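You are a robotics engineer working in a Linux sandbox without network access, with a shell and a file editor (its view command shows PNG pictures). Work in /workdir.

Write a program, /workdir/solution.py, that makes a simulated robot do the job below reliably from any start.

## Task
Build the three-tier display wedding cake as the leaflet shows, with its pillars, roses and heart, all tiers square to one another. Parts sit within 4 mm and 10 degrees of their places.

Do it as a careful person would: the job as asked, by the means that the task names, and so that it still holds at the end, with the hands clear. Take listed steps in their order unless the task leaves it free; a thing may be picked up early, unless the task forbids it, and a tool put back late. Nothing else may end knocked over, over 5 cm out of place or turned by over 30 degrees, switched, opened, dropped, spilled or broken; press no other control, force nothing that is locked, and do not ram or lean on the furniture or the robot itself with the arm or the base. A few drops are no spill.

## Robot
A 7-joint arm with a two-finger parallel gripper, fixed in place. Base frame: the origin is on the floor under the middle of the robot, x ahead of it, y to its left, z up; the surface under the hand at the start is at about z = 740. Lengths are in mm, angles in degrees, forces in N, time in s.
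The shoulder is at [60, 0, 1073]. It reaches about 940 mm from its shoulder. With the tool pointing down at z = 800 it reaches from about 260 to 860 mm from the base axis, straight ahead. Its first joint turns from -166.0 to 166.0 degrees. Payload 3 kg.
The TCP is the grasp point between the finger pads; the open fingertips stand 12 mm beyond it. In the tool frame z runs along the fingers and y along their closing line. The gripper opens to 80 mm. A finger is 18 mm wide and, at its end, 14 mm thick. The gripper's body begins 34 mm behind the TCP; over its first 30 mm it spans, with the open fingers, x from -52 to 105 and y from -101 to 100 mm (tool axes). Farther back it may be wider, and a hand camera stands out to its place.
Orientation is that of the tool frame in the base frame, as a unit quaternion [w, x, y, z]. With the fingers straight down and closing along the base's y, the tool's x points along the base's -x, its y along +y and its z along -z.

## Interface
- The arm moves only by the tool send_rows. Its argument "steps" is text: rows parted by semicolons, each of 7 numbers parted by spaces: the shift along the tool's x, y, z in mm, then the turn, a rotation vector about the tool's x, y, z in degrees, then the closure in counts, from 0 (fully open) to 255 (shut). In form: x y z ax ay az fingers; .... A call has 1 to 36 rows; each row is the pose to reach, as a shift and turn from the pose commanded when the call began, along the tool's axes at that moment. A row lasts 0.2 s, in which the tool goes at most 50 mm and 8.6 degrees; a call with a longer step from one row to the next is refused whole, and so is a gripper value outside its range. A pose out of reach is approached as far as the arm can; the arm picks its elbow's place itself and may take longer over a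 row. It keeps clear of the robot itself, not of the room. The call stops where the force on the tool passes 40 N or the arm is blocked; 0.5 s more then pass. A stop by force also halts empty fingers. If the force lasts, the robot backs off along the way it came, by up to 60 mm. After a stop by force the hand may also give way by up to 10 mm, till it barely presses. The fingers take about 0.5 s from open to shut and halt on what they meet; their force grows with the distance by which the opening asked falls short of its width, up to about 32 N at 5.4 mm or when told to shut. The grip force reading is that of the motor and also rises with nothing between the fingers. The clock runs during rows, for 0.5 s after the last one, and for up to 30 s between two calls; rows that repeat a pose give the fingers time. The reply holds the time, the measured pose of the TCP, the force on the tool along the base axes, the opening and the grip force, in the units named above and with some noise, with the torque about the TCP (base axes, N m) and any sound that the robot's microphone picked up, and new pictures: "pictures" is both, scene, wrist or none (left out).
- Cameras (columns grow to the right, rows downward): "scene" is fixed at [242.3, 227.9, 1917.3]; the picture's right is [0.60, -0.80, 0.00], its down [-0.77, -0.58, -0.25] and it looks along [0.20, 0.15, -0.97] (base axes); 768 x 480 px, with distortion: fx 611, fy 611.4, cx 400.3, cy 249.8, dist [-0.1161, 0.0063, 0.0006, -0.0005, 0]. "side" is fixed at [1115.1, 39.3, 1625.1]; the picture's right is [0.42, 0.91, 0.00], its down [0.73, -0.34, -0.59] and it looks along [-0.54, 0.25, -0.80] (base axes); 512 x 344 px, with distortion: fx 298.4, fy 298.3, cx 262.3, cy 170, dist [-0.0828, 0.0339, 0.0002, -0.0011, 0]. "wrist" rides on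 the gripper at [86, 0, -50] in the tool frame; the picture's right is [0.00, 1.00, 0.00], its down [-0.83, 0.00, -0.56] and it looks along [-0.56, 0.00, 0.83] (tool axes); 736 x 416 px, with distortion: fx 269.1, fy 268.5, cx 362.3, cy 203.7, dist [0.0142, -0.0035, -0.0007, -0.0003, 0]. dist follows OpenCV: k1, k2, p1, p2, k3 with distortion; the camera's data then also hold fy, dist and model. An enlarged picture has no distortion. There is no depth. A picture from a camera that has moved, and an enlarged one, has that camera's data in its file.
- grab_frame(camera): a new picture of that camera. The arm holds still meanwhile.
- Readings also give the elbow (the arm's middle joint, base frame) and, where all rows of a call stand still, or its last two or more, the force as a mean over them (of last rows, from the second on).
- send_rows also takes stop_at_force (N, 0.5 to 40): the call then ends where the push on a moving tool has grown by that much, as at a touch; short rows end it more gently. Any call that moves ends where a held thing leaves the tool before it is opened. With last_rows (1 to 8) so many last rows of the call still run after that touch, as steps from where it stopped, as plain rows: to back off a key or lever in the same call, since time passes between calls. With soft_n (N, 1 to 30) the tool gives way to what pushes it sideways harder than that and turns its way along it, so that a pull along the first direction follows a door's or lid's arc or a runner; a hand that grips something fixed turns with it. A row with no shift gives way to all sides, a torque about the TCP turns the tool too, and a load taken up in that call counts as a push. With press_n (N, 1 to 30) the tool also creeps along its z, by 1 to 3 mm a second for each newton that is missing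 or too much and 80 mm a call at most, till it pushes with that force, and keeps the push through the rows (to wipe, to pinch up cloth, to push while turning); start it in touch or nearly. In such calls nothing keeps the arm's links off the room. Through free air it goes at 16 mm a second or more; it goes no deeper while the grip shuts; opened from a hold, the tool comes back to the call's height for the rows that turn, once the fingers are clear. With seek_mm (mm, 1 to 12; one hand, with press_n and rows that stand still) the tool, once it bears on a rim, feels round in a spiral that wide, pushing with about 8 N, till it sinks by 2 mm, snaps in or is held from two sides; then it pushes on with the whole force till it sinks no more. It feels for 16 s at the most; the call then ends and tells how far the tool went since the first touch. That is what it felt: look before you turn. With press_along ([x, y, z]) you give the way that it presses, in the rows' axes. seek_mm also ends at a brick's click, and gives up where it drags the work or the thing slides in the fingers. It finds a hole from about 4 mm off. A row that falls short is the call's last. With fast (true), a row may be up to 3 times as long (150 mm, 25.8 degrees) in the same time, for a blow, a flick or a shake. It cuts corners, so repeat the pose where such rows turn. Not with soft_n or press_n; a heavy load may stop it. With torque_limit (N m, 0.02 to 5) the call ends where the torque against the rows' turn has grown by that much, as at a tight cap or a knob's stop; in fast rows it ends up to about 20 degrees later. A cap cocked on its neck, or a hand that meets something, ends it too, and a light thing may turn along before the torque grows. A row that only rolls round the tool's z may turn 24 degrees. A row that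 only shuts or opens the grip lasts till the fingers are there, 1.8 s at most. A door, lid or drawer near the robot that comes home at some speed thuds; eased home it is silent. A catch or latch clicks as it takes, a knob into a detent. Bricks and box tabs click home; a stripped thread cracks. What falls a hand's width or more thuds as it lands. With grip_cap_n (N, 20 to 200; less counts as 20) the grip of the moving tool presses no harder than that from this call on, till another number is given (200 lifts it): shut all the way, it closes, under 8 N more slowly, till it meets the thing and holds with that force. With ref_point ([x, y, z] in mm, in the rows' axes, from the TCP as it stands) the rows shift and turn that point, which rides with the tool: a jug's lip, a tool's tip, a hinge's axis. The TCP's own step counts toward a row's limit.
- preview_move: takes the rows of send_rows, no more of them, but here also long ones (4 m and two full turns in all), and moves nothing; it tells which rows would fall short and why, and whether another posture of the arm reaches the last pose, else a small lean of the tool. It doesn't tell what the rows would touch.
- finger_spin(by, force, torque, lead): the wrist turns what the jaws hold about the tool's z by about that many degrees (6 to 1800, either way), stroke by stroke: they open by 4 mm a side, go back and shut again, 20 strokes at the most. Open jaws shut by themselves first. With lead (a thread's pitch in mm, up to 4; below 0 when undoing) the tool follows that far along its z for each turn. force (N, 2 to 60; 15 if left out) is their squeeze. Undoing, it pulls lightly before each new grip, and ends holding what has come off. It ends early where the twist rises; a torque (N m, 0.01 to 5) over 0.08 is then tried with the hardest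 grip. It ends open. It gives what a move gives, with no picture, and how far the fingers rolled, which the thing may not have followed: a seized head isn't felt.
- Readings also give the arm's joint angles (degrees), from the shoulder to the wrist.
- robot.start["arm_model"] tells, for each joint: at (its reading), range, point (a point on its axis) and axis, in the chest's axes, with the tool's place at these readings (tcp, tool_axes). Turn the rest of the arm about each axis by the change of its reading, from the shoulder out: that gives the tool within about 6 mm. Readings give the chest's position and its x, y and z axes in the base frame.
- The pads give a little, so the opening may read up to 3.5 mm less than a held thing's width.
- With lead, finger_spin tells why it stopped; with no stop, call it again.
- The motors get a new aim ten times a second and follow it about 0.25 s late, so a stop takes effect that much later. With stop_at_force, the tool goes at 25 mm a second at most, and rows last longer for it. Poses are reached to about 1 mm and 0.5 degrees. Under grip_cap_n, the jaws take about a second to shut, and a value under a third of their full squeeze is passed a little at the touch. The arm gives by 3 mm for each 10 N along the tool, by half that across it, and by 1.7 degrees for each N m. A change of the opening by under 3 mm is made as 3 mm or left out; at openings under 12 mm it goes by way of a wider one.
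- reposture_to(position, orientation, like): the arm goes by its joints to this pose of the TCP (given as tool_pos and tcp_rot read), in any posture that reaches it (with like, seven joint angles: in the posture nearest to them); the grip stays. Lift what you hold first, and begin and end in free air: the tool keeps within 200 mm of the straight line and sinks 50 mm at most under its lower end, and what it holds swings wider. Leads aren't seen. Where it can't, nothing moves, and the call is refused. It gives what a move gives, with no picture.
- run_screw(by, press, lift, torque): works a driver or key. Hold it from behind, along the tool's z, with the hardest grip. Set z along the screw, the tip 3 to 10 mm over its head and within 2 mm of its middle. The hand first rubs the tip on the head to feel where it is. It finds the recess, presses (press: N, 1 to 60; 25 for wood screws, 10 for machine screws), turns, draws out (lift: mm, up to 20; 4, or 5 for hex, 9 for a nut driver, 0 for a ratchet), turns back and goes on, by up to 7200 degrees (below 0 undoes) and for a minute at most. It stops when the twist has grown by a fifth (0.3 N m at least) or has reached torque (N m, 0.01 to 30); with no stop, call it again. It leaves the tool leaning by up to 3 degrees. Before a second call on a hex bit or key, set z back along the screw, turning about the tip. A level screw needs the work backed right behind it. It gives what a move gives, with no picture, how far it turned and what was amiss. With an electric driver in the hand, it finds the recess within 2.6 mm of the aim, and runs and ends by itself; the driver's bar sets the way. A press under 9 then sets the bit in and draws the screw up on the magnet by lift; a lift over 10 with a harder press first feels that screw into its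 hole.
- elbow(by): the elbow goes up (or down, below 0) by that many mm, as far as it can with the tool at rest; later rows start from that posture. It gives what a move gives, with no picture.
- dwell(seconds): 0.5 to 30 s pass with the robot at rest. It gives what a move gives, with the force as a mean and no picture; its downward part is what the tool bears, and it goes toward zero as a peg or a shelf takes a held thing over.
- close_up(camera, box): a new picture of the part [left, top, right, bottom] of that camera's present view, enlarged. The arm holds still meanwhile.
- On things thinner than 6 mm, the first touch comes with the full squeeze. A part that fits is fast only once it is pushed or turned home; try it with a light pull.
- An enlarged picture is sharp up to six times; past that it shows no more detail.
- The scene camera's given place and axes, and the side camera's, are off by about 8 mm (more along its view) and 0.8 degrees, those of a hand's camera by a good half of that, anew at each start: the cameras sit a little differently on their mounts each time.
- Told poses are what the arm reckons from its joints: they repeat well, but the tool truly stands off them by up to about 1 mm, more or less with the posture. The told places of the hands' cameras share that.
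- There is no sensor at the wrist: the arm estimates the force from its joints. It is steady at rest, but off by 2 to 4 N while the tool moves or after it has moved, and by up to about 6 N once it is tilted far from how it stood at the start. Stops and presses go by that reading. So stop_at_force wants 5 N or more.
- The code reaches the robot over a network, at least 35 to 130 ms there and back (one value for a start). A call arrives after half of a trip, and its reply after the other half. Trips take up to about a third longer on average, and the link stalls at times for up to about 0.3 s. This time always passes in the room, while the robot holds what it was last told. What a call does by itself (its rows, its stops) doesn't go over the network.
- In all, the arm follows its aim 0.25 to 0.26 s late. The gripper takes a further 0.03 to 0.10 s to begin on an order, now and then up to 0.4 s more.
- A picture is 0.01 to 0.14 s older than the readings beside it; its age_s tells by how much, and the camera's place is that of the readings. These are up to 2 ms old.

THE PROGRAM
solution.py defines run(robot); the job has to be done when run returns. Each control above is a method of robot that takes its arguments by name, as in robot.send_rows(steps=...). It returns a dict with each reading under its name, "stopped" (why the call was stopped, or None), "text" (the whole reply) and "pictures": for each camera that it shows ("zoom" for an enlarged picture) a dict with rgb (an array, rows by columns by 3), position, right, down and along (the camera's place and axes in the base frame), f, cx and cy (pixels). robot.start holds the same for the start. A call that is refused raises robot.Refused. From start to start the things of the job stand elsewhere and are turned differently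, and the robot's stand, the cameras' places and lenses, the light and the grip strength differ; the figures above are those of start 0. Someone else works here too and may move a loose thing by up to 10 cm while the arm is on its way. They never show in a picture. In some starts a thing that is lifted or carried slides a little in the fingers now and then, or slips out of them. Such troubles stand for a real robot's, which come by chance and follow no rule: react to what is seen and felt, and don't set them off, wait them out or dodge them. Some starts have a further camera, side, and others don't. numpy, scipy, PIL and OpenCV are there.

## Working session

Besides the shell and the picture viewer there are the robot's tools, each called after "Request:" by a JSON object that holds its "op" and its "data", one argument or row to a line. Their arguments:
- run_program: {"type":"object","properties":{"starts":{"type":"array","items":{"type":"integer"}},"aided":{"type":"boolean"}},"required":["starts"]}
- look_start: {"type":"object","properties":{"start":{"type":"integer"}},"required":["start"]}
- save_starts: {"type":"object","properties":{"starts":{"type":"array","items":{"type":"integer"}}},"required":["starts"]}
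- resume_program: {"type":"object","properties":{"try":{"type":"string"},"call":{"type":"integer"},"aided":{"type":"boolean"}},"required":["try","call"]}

Start 0 reads:
time: 0.0
tool_pos: [417.7, 246.8, 1060.8]
tcp_rot: [0.0, 0.002, 1.0, 0.001]
ft_force: [0.0, 0.0, 0.0]
ft_torque: [0.0, 0.0, 0.0]
gripper_width: 80.0
finger_force: 0.0
joint angles: [32.7, -18.8, 1.9, 140.4, 0.7, 58.3, 34.3]
elbow: [39.1, -11.0, 1398.9]
chest position: [0.1, 0.2, 1073.1]
chest axes: [[1.0, 0.0, 0.0], [0.0, 1.0, 0.0], [0.0, 0.0, 1.0]]
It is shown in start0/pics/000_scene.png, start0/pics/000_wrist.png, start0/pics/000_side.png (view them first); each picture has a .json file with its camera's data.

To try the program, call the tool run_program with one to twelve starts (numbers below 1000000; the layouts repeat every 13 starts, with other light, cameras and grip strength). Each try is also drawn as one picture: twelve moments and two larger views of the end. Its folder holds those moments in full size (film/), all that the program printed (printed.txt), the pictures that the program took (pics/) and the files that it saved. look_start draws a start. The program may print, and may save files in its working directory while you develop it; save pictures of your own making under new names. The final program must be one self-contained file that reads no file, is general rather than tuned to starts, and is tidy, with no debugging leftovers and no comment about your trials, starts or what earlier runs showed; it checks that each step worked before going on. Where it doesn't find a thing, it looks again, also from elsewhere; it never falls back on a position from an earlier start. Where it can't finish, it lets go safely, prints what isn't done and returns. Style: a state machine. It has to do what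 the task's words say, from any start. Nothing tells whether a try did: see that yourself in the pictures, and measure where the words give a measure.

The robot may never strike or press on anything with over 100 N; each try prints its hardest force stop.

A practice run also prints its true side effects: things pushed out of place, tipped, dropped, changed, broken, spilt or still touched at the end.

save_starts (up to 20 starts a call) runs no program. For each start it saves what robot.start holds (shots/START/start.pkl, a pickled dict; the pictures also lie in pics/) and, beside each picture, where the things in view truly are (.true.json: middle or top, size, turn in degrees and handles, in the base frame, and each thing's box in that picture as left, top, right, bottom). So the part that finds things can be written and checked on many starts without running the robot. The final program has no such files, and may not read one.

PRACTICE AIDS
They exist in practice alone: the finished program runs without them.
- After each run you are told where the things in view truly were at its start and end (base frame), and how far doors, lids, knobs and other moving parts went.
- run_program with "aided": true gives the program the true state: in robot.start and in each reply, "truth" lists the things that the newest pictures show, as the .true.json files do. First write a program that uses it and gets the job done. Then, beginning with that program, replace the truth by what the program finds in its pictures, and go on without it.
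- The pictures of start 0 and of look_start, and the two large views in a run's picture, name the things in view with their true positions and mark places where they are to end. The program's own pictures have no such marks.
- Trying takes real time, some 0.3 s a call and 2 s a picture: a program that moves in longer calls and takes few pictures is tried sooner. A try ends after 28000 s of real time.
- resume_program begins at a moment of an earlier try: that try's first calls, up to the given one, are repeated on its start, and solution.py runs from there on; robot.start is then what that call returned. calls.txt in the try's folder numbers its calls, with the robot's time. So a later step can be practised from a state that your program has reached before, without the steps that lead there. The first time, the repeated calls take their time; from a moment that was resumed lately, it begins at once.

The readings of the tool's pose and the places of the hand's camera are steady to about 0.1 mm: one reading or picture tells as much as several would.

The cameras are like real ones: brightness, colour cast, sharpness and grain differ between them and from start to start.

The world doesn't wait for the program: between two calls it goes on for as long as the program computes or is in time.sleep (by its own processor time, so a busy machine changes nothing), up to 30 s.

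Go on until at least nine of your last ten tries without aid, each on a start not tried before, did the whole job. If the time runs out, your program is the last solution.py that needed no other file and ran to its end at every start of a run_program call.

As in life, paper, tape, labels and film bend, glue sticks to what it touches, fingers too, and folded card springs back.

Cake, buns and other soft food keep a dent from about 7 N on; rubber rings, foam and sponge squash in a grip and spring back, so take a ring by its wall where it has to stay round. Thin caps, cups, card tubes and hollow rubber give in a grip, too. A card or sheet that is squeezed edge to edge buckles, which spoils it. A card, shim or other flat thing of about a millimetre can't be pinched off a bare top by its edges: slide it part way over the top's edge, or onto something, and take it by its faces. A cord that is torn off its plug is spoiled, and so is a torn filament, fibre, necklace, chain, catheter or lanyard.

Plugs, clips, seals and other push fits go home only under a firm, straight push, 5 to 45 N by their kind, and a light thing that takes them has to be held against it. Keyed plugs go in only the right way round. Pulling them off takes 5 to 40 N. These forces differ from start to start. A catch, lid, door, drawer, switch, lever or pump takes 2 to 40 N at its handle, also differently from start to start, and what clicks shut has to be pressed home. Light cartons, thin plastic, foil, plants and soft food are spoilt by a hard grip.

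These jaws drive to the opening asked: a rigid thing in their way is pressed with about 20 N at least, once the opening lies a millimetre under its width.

```bash
cd /workdir; ls -laR . | head -50; cat start0/pics/*.json; nproc; python3 -V; python3 -c "import cv2, scipy, numpy; print(cv2.__version__, scipy.__version__, numpy.__version__)"
```

```text
.:
total 16
drwxr-xr-x  4 agent agent 4096 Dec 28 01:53 .
drwxr-xr-x 22 root  root  4096 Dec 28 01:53 ..
drwxr-xr-x  2 agent agent 4096 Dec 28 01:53 pics
drwxr-xr-x  3 agent agent 4096 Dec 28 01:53 start0

./pics:
total 8
drwxr-xr-x 2 agent agent 4096 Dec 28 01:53 .
drwxr-xr-x 4 agent agent 4096 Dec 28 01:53 ..

./start0:
total 12
drwxr-xr-x 3 agent agent 4096 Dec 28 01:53 .
drwxr-xr-x 4 agent agent 4096 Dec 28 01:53 ..
drwxr-xr-x 2 agent agent 4096 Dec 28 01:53 pics

./start0/pics:
total 1208
drwxr-xr-x 2 agent agent   4096 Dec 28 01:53 .
drwxr-xr-x 3 agent agent   4096 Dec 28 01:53 ..
-rw-r--r-- 1 agent agent    275 Jan  1  1970 000_scene.json
-rw-r--r-- 1 agent agent 466803 Jan  1  1970 000_scene.png
-rw-r--r-- 1 agent agent    273 Jan  1  1970 000_side.json
-rw-r--r-- 1 agent agent 267683 Jan  1  1970 000_side.png
-rw-r--r-- 1 agent agent    273 Jan  1  1970 000_wrist.json
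-rw-r--r-- 1 agent agent 478305 Jan  1  1970 000_wrist.png
{"position": [242.3, 227.9, 1917.3], "right": [0.5999, -0.8001, 0.0], "down": [-0.7746, -0.5808, -0.2505], "along": [0.2004, 0.1503, -0.9681], "f": 611.0, "cx": 400.3, "cy": 249.8, "fy": 611.4, "dist": [-0.1161, 0.0063, 0.0006, -0.0005, 0], "model": "radial", "age_s": 0.103}{"position": [1115.1, 39.3, 1625.1], "right": [0.4178, 0.9085, 0.0], "down": [0.7307, -0.336, -0.5942], "along": [-0.5399, 0.2483, -0.8043], "f": 298.4, "cx": 262.3, "cy": 170.0, "fy": 298.3, "dist": [-0.0828, 0.0339, 0.0002, -0.0011, 0], "model": "radial", "age_s": 0.058}{"position": [331.5, 248.3, 1110.7], "right": [0.0043, 1.0, 0.0017], "down": [0.8262, -0.0045, 0.5634], "along": [0.5634, -0.001, -0.8262], "f": 269.1, "cx": 362.3, "cy": 203.7, "fy": 268.5, "dist": [0.0142, -0.0035, -0.0007, -0.0003, 0], "model": "radial", "age_s": 0.056}2
Python 3.13.15
4.12.0 1.16.1 2.3.5
```

View /workdir/start0/pics/000_scene.png

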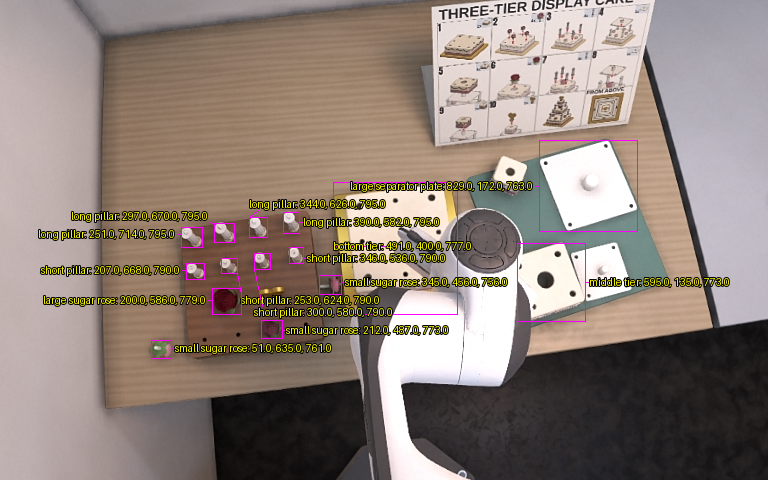

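View /workdir/start0/pics/000_wrist.png

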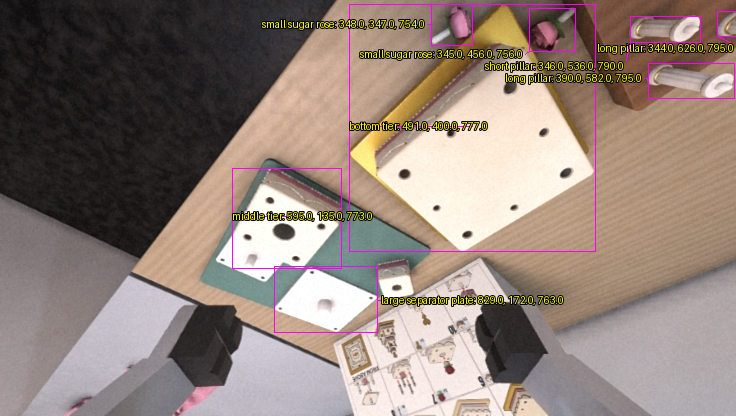

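View /workdir/start0/pics/000_side.png

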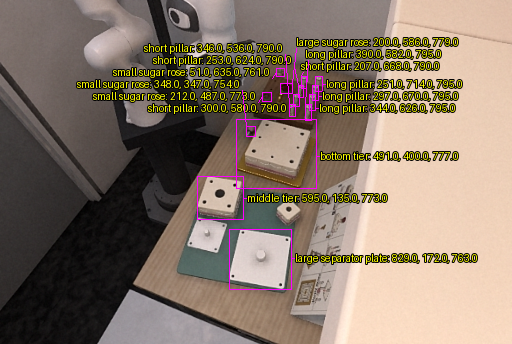

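Request:
{"op": "save_starts", "data": {
  "starts": [0,1,2,3,4,5,6,7,8,9,10,11,12]
}}

```text
shots/0: start.pkl, pics/000_scene.true.json, pics/000_wrist.true.json, pics/000_side.true.json
shots/1: start.pkl, pics/000_scene.true.json, pics/000_wrist.true.json, pics/000_side.true.json
shots/2: start.pkl, pics/000_scene.true.json, pics/000_wrist.true.json, pics/000_side.true.json
shots/3: start.pkl, pics/000_scene.true.json, pics/000_wrist.true.json, pics/000_side.true.json
shots/4: start.pkl, pics/000_scene.true.json, pics/000_wrist.true.json, pics/000_side.true.json
shots/5: start.pkl, pics/000_scene.true.json, pics/000_wrist.true.json, pics/000_side.true.json
shots/6: start.pkl, pics/000_scene.true.json, pics/000_wrist.true.json, pics/000_side.true.json
shots/7: start.pkl, pics/000_scene.true.json, pics/000_wrist.true.json, pics/000_side.true.json
shots/8: start.pkl, pics/000_scene.true.json, pics/000_wrist.true.json, pics/000_side.true.json
shots/9: start.pkl, pics/000_scene.true.json, pics/000_wrist.true.json, pics/000_side.true.json
shots/10: start.pkl, pics/000_scene.true.json, pics/000_wrist.true.json, pics/000_side.true.json
shots/11: start.pkl, pics/000_scene.true.json, pics/000_wrist.true.json, pics/000_side.true.json
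shots/12: start.pkl, pics/000_scene.true.json, pics/000_wrist.true.json, pics/000_side.true.json
```

```bash
cd /workdir; cat > solution.py <<'E'
import numpy as np
from PIL import Image
def run(robot):
    s=robot.start
    for k,v in s.items():
        if k not in('pictures',): print(k, v)
    print(dir(robot))
    for i,b in enumerate([[425,0,655,150],[430,10,540,80],[535,0,645,70],[430,55,540,125],[535,50,645,130],[430,90,540,150],[170,200,340,370],[460,130,680,330]]):
        r=robot.close_up(camera='scene',box=b)
        print(r['text'])
        print({k:(v if k!='rgb' else v.shape) for k,v in r['pictures']['zoom'].items()})
E
```

```text
(no output)
```

Request:
{"op": "run_program", "data": {
  "starts": [0],
  "aided": true
}}

```text
start 0: the program ran to its end; ended at 1 s after 8 calls; force stops 0; side effects: none; picture: runs/002_start0/film.png
truly, at the start (base frame, mm): bottom tier middle [491.0, 400.0, 777.0], turned -45.0 degrees; small sugar rose middle [51.0, 635.0, 761.0], turned 63.0 degrees; long pillar middle [251.0, 714.0, 795.0], turned -43.0 degrees; short pillar middle [207.0, 668.0, 790.0], turned -43.0 degrees; small sugar rose middle [345.0, 456.0, 756.0], turned -134.0 degrees; long pillar middle [297.0, 670.0, 795.0], turned -43.0 degrees; short pillar middle [253.0, 624.0, 790.0], turned -43.0 degrees; small sugar rose middle [212.0, 487.0, 773.0], turned -43.0 degrees; long pillar middle [344.0, 626.0, 795.0], turned -43.0 degrees; short pillar middle [300.0, 580.0, 790.0], turned -43.0 degrees; small sugar rose middle [348.0, 347.0, 754.0], turned 46.0 degrees; long pillar middle [390.0, 582.0, 795.0], turned -43.0 degrees; short pillar middle [346.0, 536.0, 790.0], turned -43.0 degrees; large separator plate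 middle [829.0, 172.0, 763.0], turned -35.0 degrees; middle tier middle [595.0, 135.0, 773.0], turned -35.0 degrees; large sugar rose middle [200.0, 586.0, 779.0], turned -43.0 degrees
truly, at the end (base frame, mm): bottom tier middle [491.0, 400.0, 777.0], turned -45.0 degrees; small sugar rose middle [51.0, 635.0, 761.0], turned 63.0 degrees; long pillar middle [251.0, 714.0, 795.0], turned -43.0 degrees; short pillar middle [207.0, 668.0, 790.0], turned -43.0 degrees; small sugar rose middle [345.0, 456.0, 756.0], turned -134.0 degrees; long pillar middle [297.0, 670.0, 795.0], turned -43.0 degrees; short pillar middle [253.0, 624.0, 790.0], turned -43.0 degrees; small sugar rose middle [212.0, 487.0, 773.0], turned -43.0 degrees; long pillar middle [344.0, 626.0, 795.0], turned -43.0 degrees; short pillar middle [300.0, 580.0, 790.0], turned -43.0 degrees; small sugar rose middle [348.0, 347.0, 754.0], turned 46.0 degrees; long pillar middle [390.0, 582.0, 795.0], turned -43.0 degrees; short pillar middle [346.0, 536.0, 790.0], turned -43.0 degrees; large separator plate middle [829.0, 172.0, 763.0], turned -35.0 degrees; middle tier middle [595.0, 135.0, 773.0], turned -35.0 degrees; large sugar rose middle [200.0, 586.0, 779.0], turned -43.0 degrees
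r__', '__subclasshook__', '__weakref__', '_answer', '_n', 'start']
2.98 times; it has an f, cx and cy of its own
{'position': array([ 242.3,  227.9, 1917.3]), 'right': array([ 0.5999, -0.8001,  0.    ]), 'down': array([-0.7746, -0.5808, -0.2505]), 'along': array([ 0.2004,  0.1503, -0.9681]), 'f': 1822.4, 'cx': -50.3, 'cy': 778.5, 'age_s': 0.06, 'rgb': (480, 768, 3)}
6.44 times; it has an f, cx and cy of its own
{'position': array([ 242.3,  227.9, 1917.3]), 'right': array([ 0.5999, -0.8001,  0.    ]), 'down': array([-0.7746, -0.5808, -0.2505]), 'along': array([ 0.2004,  0.1503, -0.9681]), 'f': 3932.2, 'cx': -174.2, 'cy': 1583.1, 'age_s': 0.113, 'rgb': (480, 768, 3)}
6.17 times; it has an f, cx and cy of its own
{'position': array([ 242.3,  227.9, 1917.3]), 'right': array([ 0.5999, -0.8001,  0.    ]), 'down': array([-0.7746, -0.5808, -0.2505]), 'along': array([ 0.2004,  0.1503, -0.9681]), 'f': 3770.9, 'cx': -827.1, 'cy': 1608.1, 'age_s': 0.109, 'rgb': (480, 768, 3)}
6.56 times; it has an f, cx and cy of its own
{'position': array([ 242.3,  227.9, 1917.3]), 'right': array([ 0.5999, -0.8001,  0.    ]), 'down': array([-0.7746, -0.5808, -0.2505]), 'along': array([ 0.2004,  0.1503, -0.9681]), 'f': 4010.6, 'cx': -181.7, 'cy': 1302.9, 'age_s': 0.096, 'rgb': (480, 768, 3)}
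5.61 times; it has an f, cx and cy of its own
{'position': array([ 242.3,  227.9, 1917.3]), 'right': array([ 0.5999, -0.8001,  0.    ]), 'down': array([-0.7746, -0.5808, -0.2505]), 'along': array([ 0.2004,  0.1503, -0.9681]), 'f': 3425.5, 'cx': -708.0, 'cy': 1158.8, 'age_s': 0.092, 'rgb': (480, 768, 3)}
6.85 times; it has an f, cx and cy of its own
{'position': array([ 242.3,  227.9, 1917.3]), 'right': array([ 0.5999, -0.8001,  0.    ]), 'down': array([-0.7746, -0.5808, -0.2505]), 'along': array([ 0.2004,  0.1503, -0.9681]), 'f': 4187.5, 'cx': -204.4, 'cy': 1138.5, 'age_s': 0.078, 'rgb': (480, 768, 3)}
2.77 times; it has an f, cx and cy of its own
{'position': array([ 242.3,  227.9, 1917.3]), 'right': array([ 0.5999, -0.8001,  0.    ]), 'down': array([-0.7746, -0.5808, -0.2505]), 'along': array([ 0.2004,  0.1503, -0.9681]), 'f': 1692.0, 'cx': 793.1, 'cy': 140.3, 'age_s': 0.065, 'rgb': (480, 768, 3)}
2.33 times; it has an f, cx and cy of its own
{'position': array([ 242.3,  227.9, 1917.3]), 'right': array([ 0.5999, -0.8001,  0.    ]), 'down': array([-0.7746, -0.5808, -0.2505]), 'along': array([ 0.2004,  0.1503, -0.9681]), 'f': 1423.9, 'cx': -22.2, 'cy': 288.1, 'age_s': 0.061, 'rgb': (480, 768, 3)}
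```

```bash
cd /workdir; ls -R runs | head -70; cat runs/002_start0/printed.txt | head -40 | cut -c1-3000; cat shots/0/pics/000_scene.true.json
```

```text
runs:
002_start0

runs/002_start0:
calls.txt
film
film.png
pics
printed.txt
solution.py

runs/002_start0/film:
00_0s.png
01_0s.png
02_0s.png
03_0s.png
04_0s.png
05_0s.png
06_1s.png
07_1s.png
08_1s.png
09_1s.png
10_1s.png
11_1s.png

runs/002_start0/pics:
000_scene.json
000_scene.png
000_side.json
000_side.png
000_wrist.json
000_wrist.png
001_zoom.json
001_zoom.png
002_zoom.json
002_zoom.png
003_zoom.json
003_zoom.png
004_zoom.json
004_zoom.png
005_zoom.json
005_zoom.png
006_zoom.json
006_zoom.png
007_zoom.json
007_zoom.png
008_zoom.json
008_zoom.png
stopped None
text time: 0.0
tool_pos: [417.7, 246.8, 1060.8]
tcp_rot: [0.0, 0.002, 1.0, 0.001]
ft_force: [0.0, 0.0, 0.0]
ft_torque: [0.0, 0.0, 0.0]
gripper_width: 80.0
finger_force: 0.0
joint angles: [32.7, -18.8, 1.9, 140.4, 0.7, 58.3, 34.3]
elbow: [39.1, -11.0, 1398.9]
chest position: [0.1, 0.2, 1073.1]
chest axes: [[1.0, 0.0, 0.0], [0.0, 1.0, 0.0], [0.0, 0.0, 1.0]]
time 0.0
tool_pos [417.7, 246.8, 1060.8]
tcp_rot [0.0, 0.002, 1.0, 0.001]
ft_force [0.0, 0.0, 0.0]
ft_torque [0.0, 0.0, 0.0]
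gripper_width 80.0
finger_force 0.0
joint angles [32.7, -18.8, 1.9, 140.4, 0.7, 58.3, 34.3]
elbow [39.1, -11.0, 1398.9]
chest position [0.1, 0.2, 1073.1]
chest axes [[1.0, 0.0, 0.0], [0.0, 1.0, 0.0], [0.0, 0.0, 1.0]]
truth [{'name': 'bottom tier', 'centre': [491.0, 400.0, 777.0], 'size': [240.0, 240.0, 74.0], 'yaw': -45.0, 'tilt': 0, 'foot_top_z': [740.0, 814.0]}, {'name': 'small sugar rose', 'centre': [51.0, 635.0, 761.0], 'size': [33.0, 33.0, 42.0], 'yaw': 63.0, 'tilt': 180, 'foot_top_z': [740.0, 782.0]}, {'name': 'long pillar', 'centre': [251.0, 714.0, 795.0], 'size': [21.0, 21.0, 96.0], 'yaw': -43.0, 'tilt': 0, 'foot_top_z': [747.0, 843.0]}, {'name': 'short pillar', 'centre': [207.0, 668.0, 790.0], 'size': [19.0, 19.0, 77.0], 'yaw': -43.0, 'tilt': 0, 'foot_top_z': [752.0, 829.0]}, {'name': 'small sugar rose', 'centre': [345.0, 456.0, 756.0], 'size': [33.0, 33.0, 42.0], 'yaw': -134.0, 'tilt': 90, 'foot_top_z': [736.0, 776.0]}, {'name': 'long pillar', 'centre': [297.0, 670.0, 795.0], 'size': [21.0, 21.0, 96.0], 'yaw': -43.0, 'tilt': 0, 'foot_top_z': [747.0, 843.0]}, {'name': 'short pillar', 'centre': [253.0, 624.0, 790.0], 'size': [19.0, 19.0, 77.0], 'yaw': -43.0, 'tilt': 0, 'foot_top_z': [752.0, 829.0]}, {'name': 'small sugar rose', 'centre': [212.0, 487.0, 773.0], 'size': [33.0, 33.0, 42.0], 'yaw': -43.0, 'tilt': 0, 'foot_top_z': [752.0, 794.0]}, {'name': 'long pillar', 'centre': [344.0, 626.0, 795.0], 'size': [21.0, 21.0, 96.0], 'yaw': -43.0, 'tilt': 0, 'foot_top_z': [747.0, 843.0]}, {'name': 'short pillar', 'centre': [300.0, 580.0, 790.0], 'size': [19.0, 19.0, 77.0], 'yaw': -43.0, 'tilt': 0, 'foot_top_z': [752.0, 829.0]}, {'name': 'small sugar rose', 'centre': [348.0, 347.0, 754.0], 'size': [33.0, 33.0, 42.0], 'yaw': 46.0, 'tilt': 76, 'foot_top_z': [727.0, 782.0]},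 {'name': 'long pillar', 'centre': [390.0, 582.0, 795.0], 'size': [21.0, 21.0, 96.0], 'yaw': -43.0, 'tilt': 0, 'foot_top_z': [747.0, 843.0]}, {'name': 'short pillar', 'centre': [346.0, 536.0, 790.0], 'size': [19.0, 19.0, 77.0], 'yaw': -43.0, 'tilt': 0, 'foot_top_z': [752.0, 829.0]}, {'name': 'large separator plate', 'centre': [829.0, 172.0, 763.0], 'size': [160.0, 160.0, 31.0], 'yaw': -35.0, 'tilt': 0, 'foot_top_z': [748.0, 779.0]}, {'name': 'middle tier', 'centre': [595.0, 135.0, 773.0], 'size': [120.0, 120.0, 50.0], 'yaw': -35.0, 'tilt': 0, 'foot_top_z': [748.0, 798.0]}, {'name': 'large sugar rose', 'centre': [200.0, 586.0, 779.0], 'size': [46.0, 46.0, 46.0], 'yaw': -43.0, 'tilt': 0, 'foot_top_z': [756.0, 802.0]}]
arm_model {'at': [32.66, -18.81, 1.86, 140.41, 0.73, 58.34, 34.26], 'range': [[-164.0, 164.0], [-99.0, 99.0], [-164.0, 164.0], [6.0, 174.0], [-164.0, 164.0], [-33.0, 179.0], [-209.0, 119.0]], 'point': [[60.0, 0.0, 0.0], [60.0, 0.0, 0.0], [-25.8, -55.0, 299.1], [38.5, -10.6, 325.7], [344.7, 197.6, 194.7], [344.7, 197.6, 194.7], [417.7, 246.9, 87.8]], 'axis': [[0.0, 0.0, 1.0], [-0.5397, 0.8419, 0.0], [-0.2714, -0.174, 0.9466], [-0.5652, 0.8249, -0.0104], [0.7056, 0.4768, -0.5241], [-0.5597, 0.8287, 0.0004], [0.0005, 0.0009, -1.0]], 'slides': [False, False, False, False, False, False, False], 'tcp': [417.8, 247.0, -12.2], 'tool_axes': [[-1.0, 0.004, -0.0005], [0.004, 1.0, 0.0009], [0.0005, 0.0009, -1.0]]}
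['Refused', '__class__', '__delattr__', '__dict__', '__dir__', '__doc__', '__eq__', '__firstlineno__', '__format__', '__ge__', '__getattr__', '__getattribute__', '__getstate__', '__gt__', '__hash__', '__init__', '__init_subclass__', '__le__', '__lt__', '__module__', '__ne__', '__new__', '__reduce__', '__reduce_ex__', '__repr__', '__setattr__', '__sizeof__', '__static_attributes__', '__str__', '__subclasshook__', '__weakref__', '_answer', '_n', 'start']
2.98 times; it has an f, cx and cy of its own
{'position': array([ 242.3,  227.9, 1917.3]), 'right': array([ 0.5999, -0.8001,  0.    ]), 'down': array([-0.7746, -0.5808, -0.2505]), 'along': array([ 0.2004,  0.1503, -0.9681]), 'f': 1822.4, 'cx': -50.3, 'cy': 778.5, 'age_s': 0.06, 'rgb': (480, 768, 3)}
6.44 times; it has an f, cx and cy of its own
{'position': array([ 242.3,  227.9, 1917.3]), 'right': array([ 0.5999, -0.8001,  0.    ]), 'down': array([-0.7746, -0.5808, -0.2505]), 'along': array([ 0.2004,  0.1503, -0.9681]), 'f': 3932.2, 'cx': -174.2, 'cy': 1583.1, 'age_s': 0.113, 'rgb': (480, 768, 3)}
6.17 times; it has an f, cx and cy of its own
{'position': array([ 242.3,  227.9, 1917.3]), 'right': array([ 0.5999, -0.8001,  0.    ]), 'down': array([-0.7746, -0.5808, -0.2505]), 'along': array([ 0.2004,  0.1503, -0.9681]), 'f': 3770.9, 'cx': -827.1, 'cy': 1608.1, 'age_s': 0.109, 'rgb': (480, 768, 3)}
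6.56 times; it has an f, cx and cy of its own
{'position': array([ 242.3,  227.9, 1917.3]), 'right': array([ 0.5999, -0.8001,  0.    ]), 'down': array([-0.7746, -0.5808, -0.2505]), 'along': array([ 0.2004,  0.1503, -0.9681]), 'f': 4010.6, 'cx': -181.7, 'cy': 1302.9, 'age_s': 0.096, 'rgb': (480, 768, 3)}
5.61 times; it has an f, cx and cy of its own
{'position': array([ 242.3,  227.9, 1917.3]), 'right': array([ 0.5999, -0.8001,  0.    ]), 'down': array([-0.7746, -0.5808, -0.2505]), 'along': array([ 0.2004,  0.1503, -0.9681]), 'f': 3425.5, 'cx': -708.0, 'cy': 1158.8, 'age_s': 0.092, 'rgb': (480, 768, 3)}
6.85 times; it has an f, cx and cy of its own
{'position': array([ 242.3,  227.9, 1917.3]), 'right': array([ 0.5999, -0.8001,  0.    ]), 'down': array([-0.7746, -0.5808, -0.2505]), 'along': array([ 0.2004,  0.1503, -0.9681]), 'f': 4187.5, 'cx': -204.4, 'cy': 1138.5, 'age_s': 0.078, 'rgb': (480, 768, 3)}
2.77 times; it has an f, cx and cy of its own
{'position': array([ 242.3,  227.9, 1917.3]), 'right': array([ 0.5999, -0.8001,  0.    ]), 'down': array([-0.7746, -0.5808, -0.2505]), 'along': array([ 0.2004,  0.1503, -0.9681]), 'f': 1692.0, 'cx': 793.1, 'cy': 140.3, 'age_s': 0.065, 'rgb': (480, 768, 3)}
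{"time_s": 0.0, "things": [{"name": "bottom tier", "centre": [491.0, 400.0, 777.0], "size": [240.0, 240.0, 74.0], "yaw": -45.0, "tilt": 0, "foot_top_z": [740.0, 814.0], "box": [333, 182, 457, 314]}, {"name": "small sugar rose", "centre": [51.0, 635.0, 761.0], "size": [33.0, 33.0, 42.0], "yaw": 63.0, "tilt": 180, "foot_top_z": [740.0, 782.0], "box": [151, 340, 171, 358]}, {"name": "long pillar", "centre": [251.0, 714.0, 795.0], "size": [21.0, 21.0, 96.0], "yaw": -43.0, "tilt": 0, "foot_top_z": [747.0, 843.0], "box": [181, 227, 202, 247]}, {"name": "short pillar", "centre": [207.0, 668.0, 790.0], "size": [19.0, 19.0, 77.0], "yaw": -43.0, "tilt": 0, "foot_top_z": [752.0, 829.0], "box": [186, 263, 204, 279]}, {"name": "small sugar rose", "centre": [345.0, 456.0, 756.0], "size": [33.0, 33.0, 42.0], "yaw": -134.0, "tilt": 90, "foot_top_z": [736.0, 776.0], "box": [319, 275, 341, 294]}, {"name": "long pillar", "centre": [297.0, 670.0, 795.0], "size": [21.0, 21.0, 96.0], "yaw": -43.0, "tilt": 0, "foot_top_z": [747.0, 843.0], "box": [214, 223, 234, 242]}, {"name": "short pillar", "centre": [253.0, 624.0, 790.0], "size": [19.0, 19.0, 77.0], "yaw": -43.0, "tilt": 0, "foot_top_z": [752.0, 829.0], "box": [221, 258, 237, 273]}, {"name": "small sugar rose", "centre": [212.0, 487.0, 773.0], "size": [33.0, 33.0, 42.0], "yaw": -43.0, "tilt": 0, "foot_top_z": [752.0, 794.0], "box": [261, 320, 282, 338]}, {"name": "long pillar", "centre": [344.0, 626.0, 795.0], "size": [21.0, 21.0, 96.0], "yaw": -43.0, "tilt": 0, "foot_top_z": [747.0, 843.0], "box": [249, 217, 267, 237]}, {"name": "short pillar", "centre": [300.0, 580.0, 790.0], "size": [19.0, 19.0, 77.0], "yaw": -43.0, "tilt": 0, "foot_top_z": [752.0, 829.0], "box": [254, 253, 270, 269]}, {"name": "small sugar rose", "centre": [348.0, 347.0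, 754.0], "size": [33.0, 33.0, 42.0], "yaw": 46.0, "tilt": 76, "foot_top_z": [727.0, 782.0]}, {"name": "long pillar", "centre": [390.0, 582.0, 795.0], "size": [21.0, 21.0, 96.0], "yaw": -43.0, "tilt": 0, "foot_top_z": [747.0, 843.0], "box": [283, 212, 299, 233]}, {"name": "short pillar", "centre": [346.0, 536.0, 790.0], "size": [19.0, 19.0, 77.0], "yaw": -43.0, "tilt": 0, "foot_top_z": [752.0, 829.0], "box": [289, 247, 303, 263]}, {"name": "large separator plate", "centre": [829.0, 172.0, 763.0], "size": [160.0, 160.0, 31.0], "yaw": -35.0, "tilt": 0, "foot_top_z": [748.0, 779.0], "box": [539, 140, 637, 231]}, {"name": "middle tier", "centre": [595.0, 135.0, 773.0], "size": [120.0, 120.0, 50.0], "yaw": -35.0, "tilt": 0, "foot_top_z": [748.0, 798.0], "box": [517, 243, 585, 321]}, {"name": "large sugar rose", "centre": [200.0, 586.0, 779.0], "size": [46.0, 46.0, 46.0], "yaw": -43.0, "tilt": 0, "foot_top_z": [756.0, 802.0], "box": [212, 288, 241, 314]}]}
```

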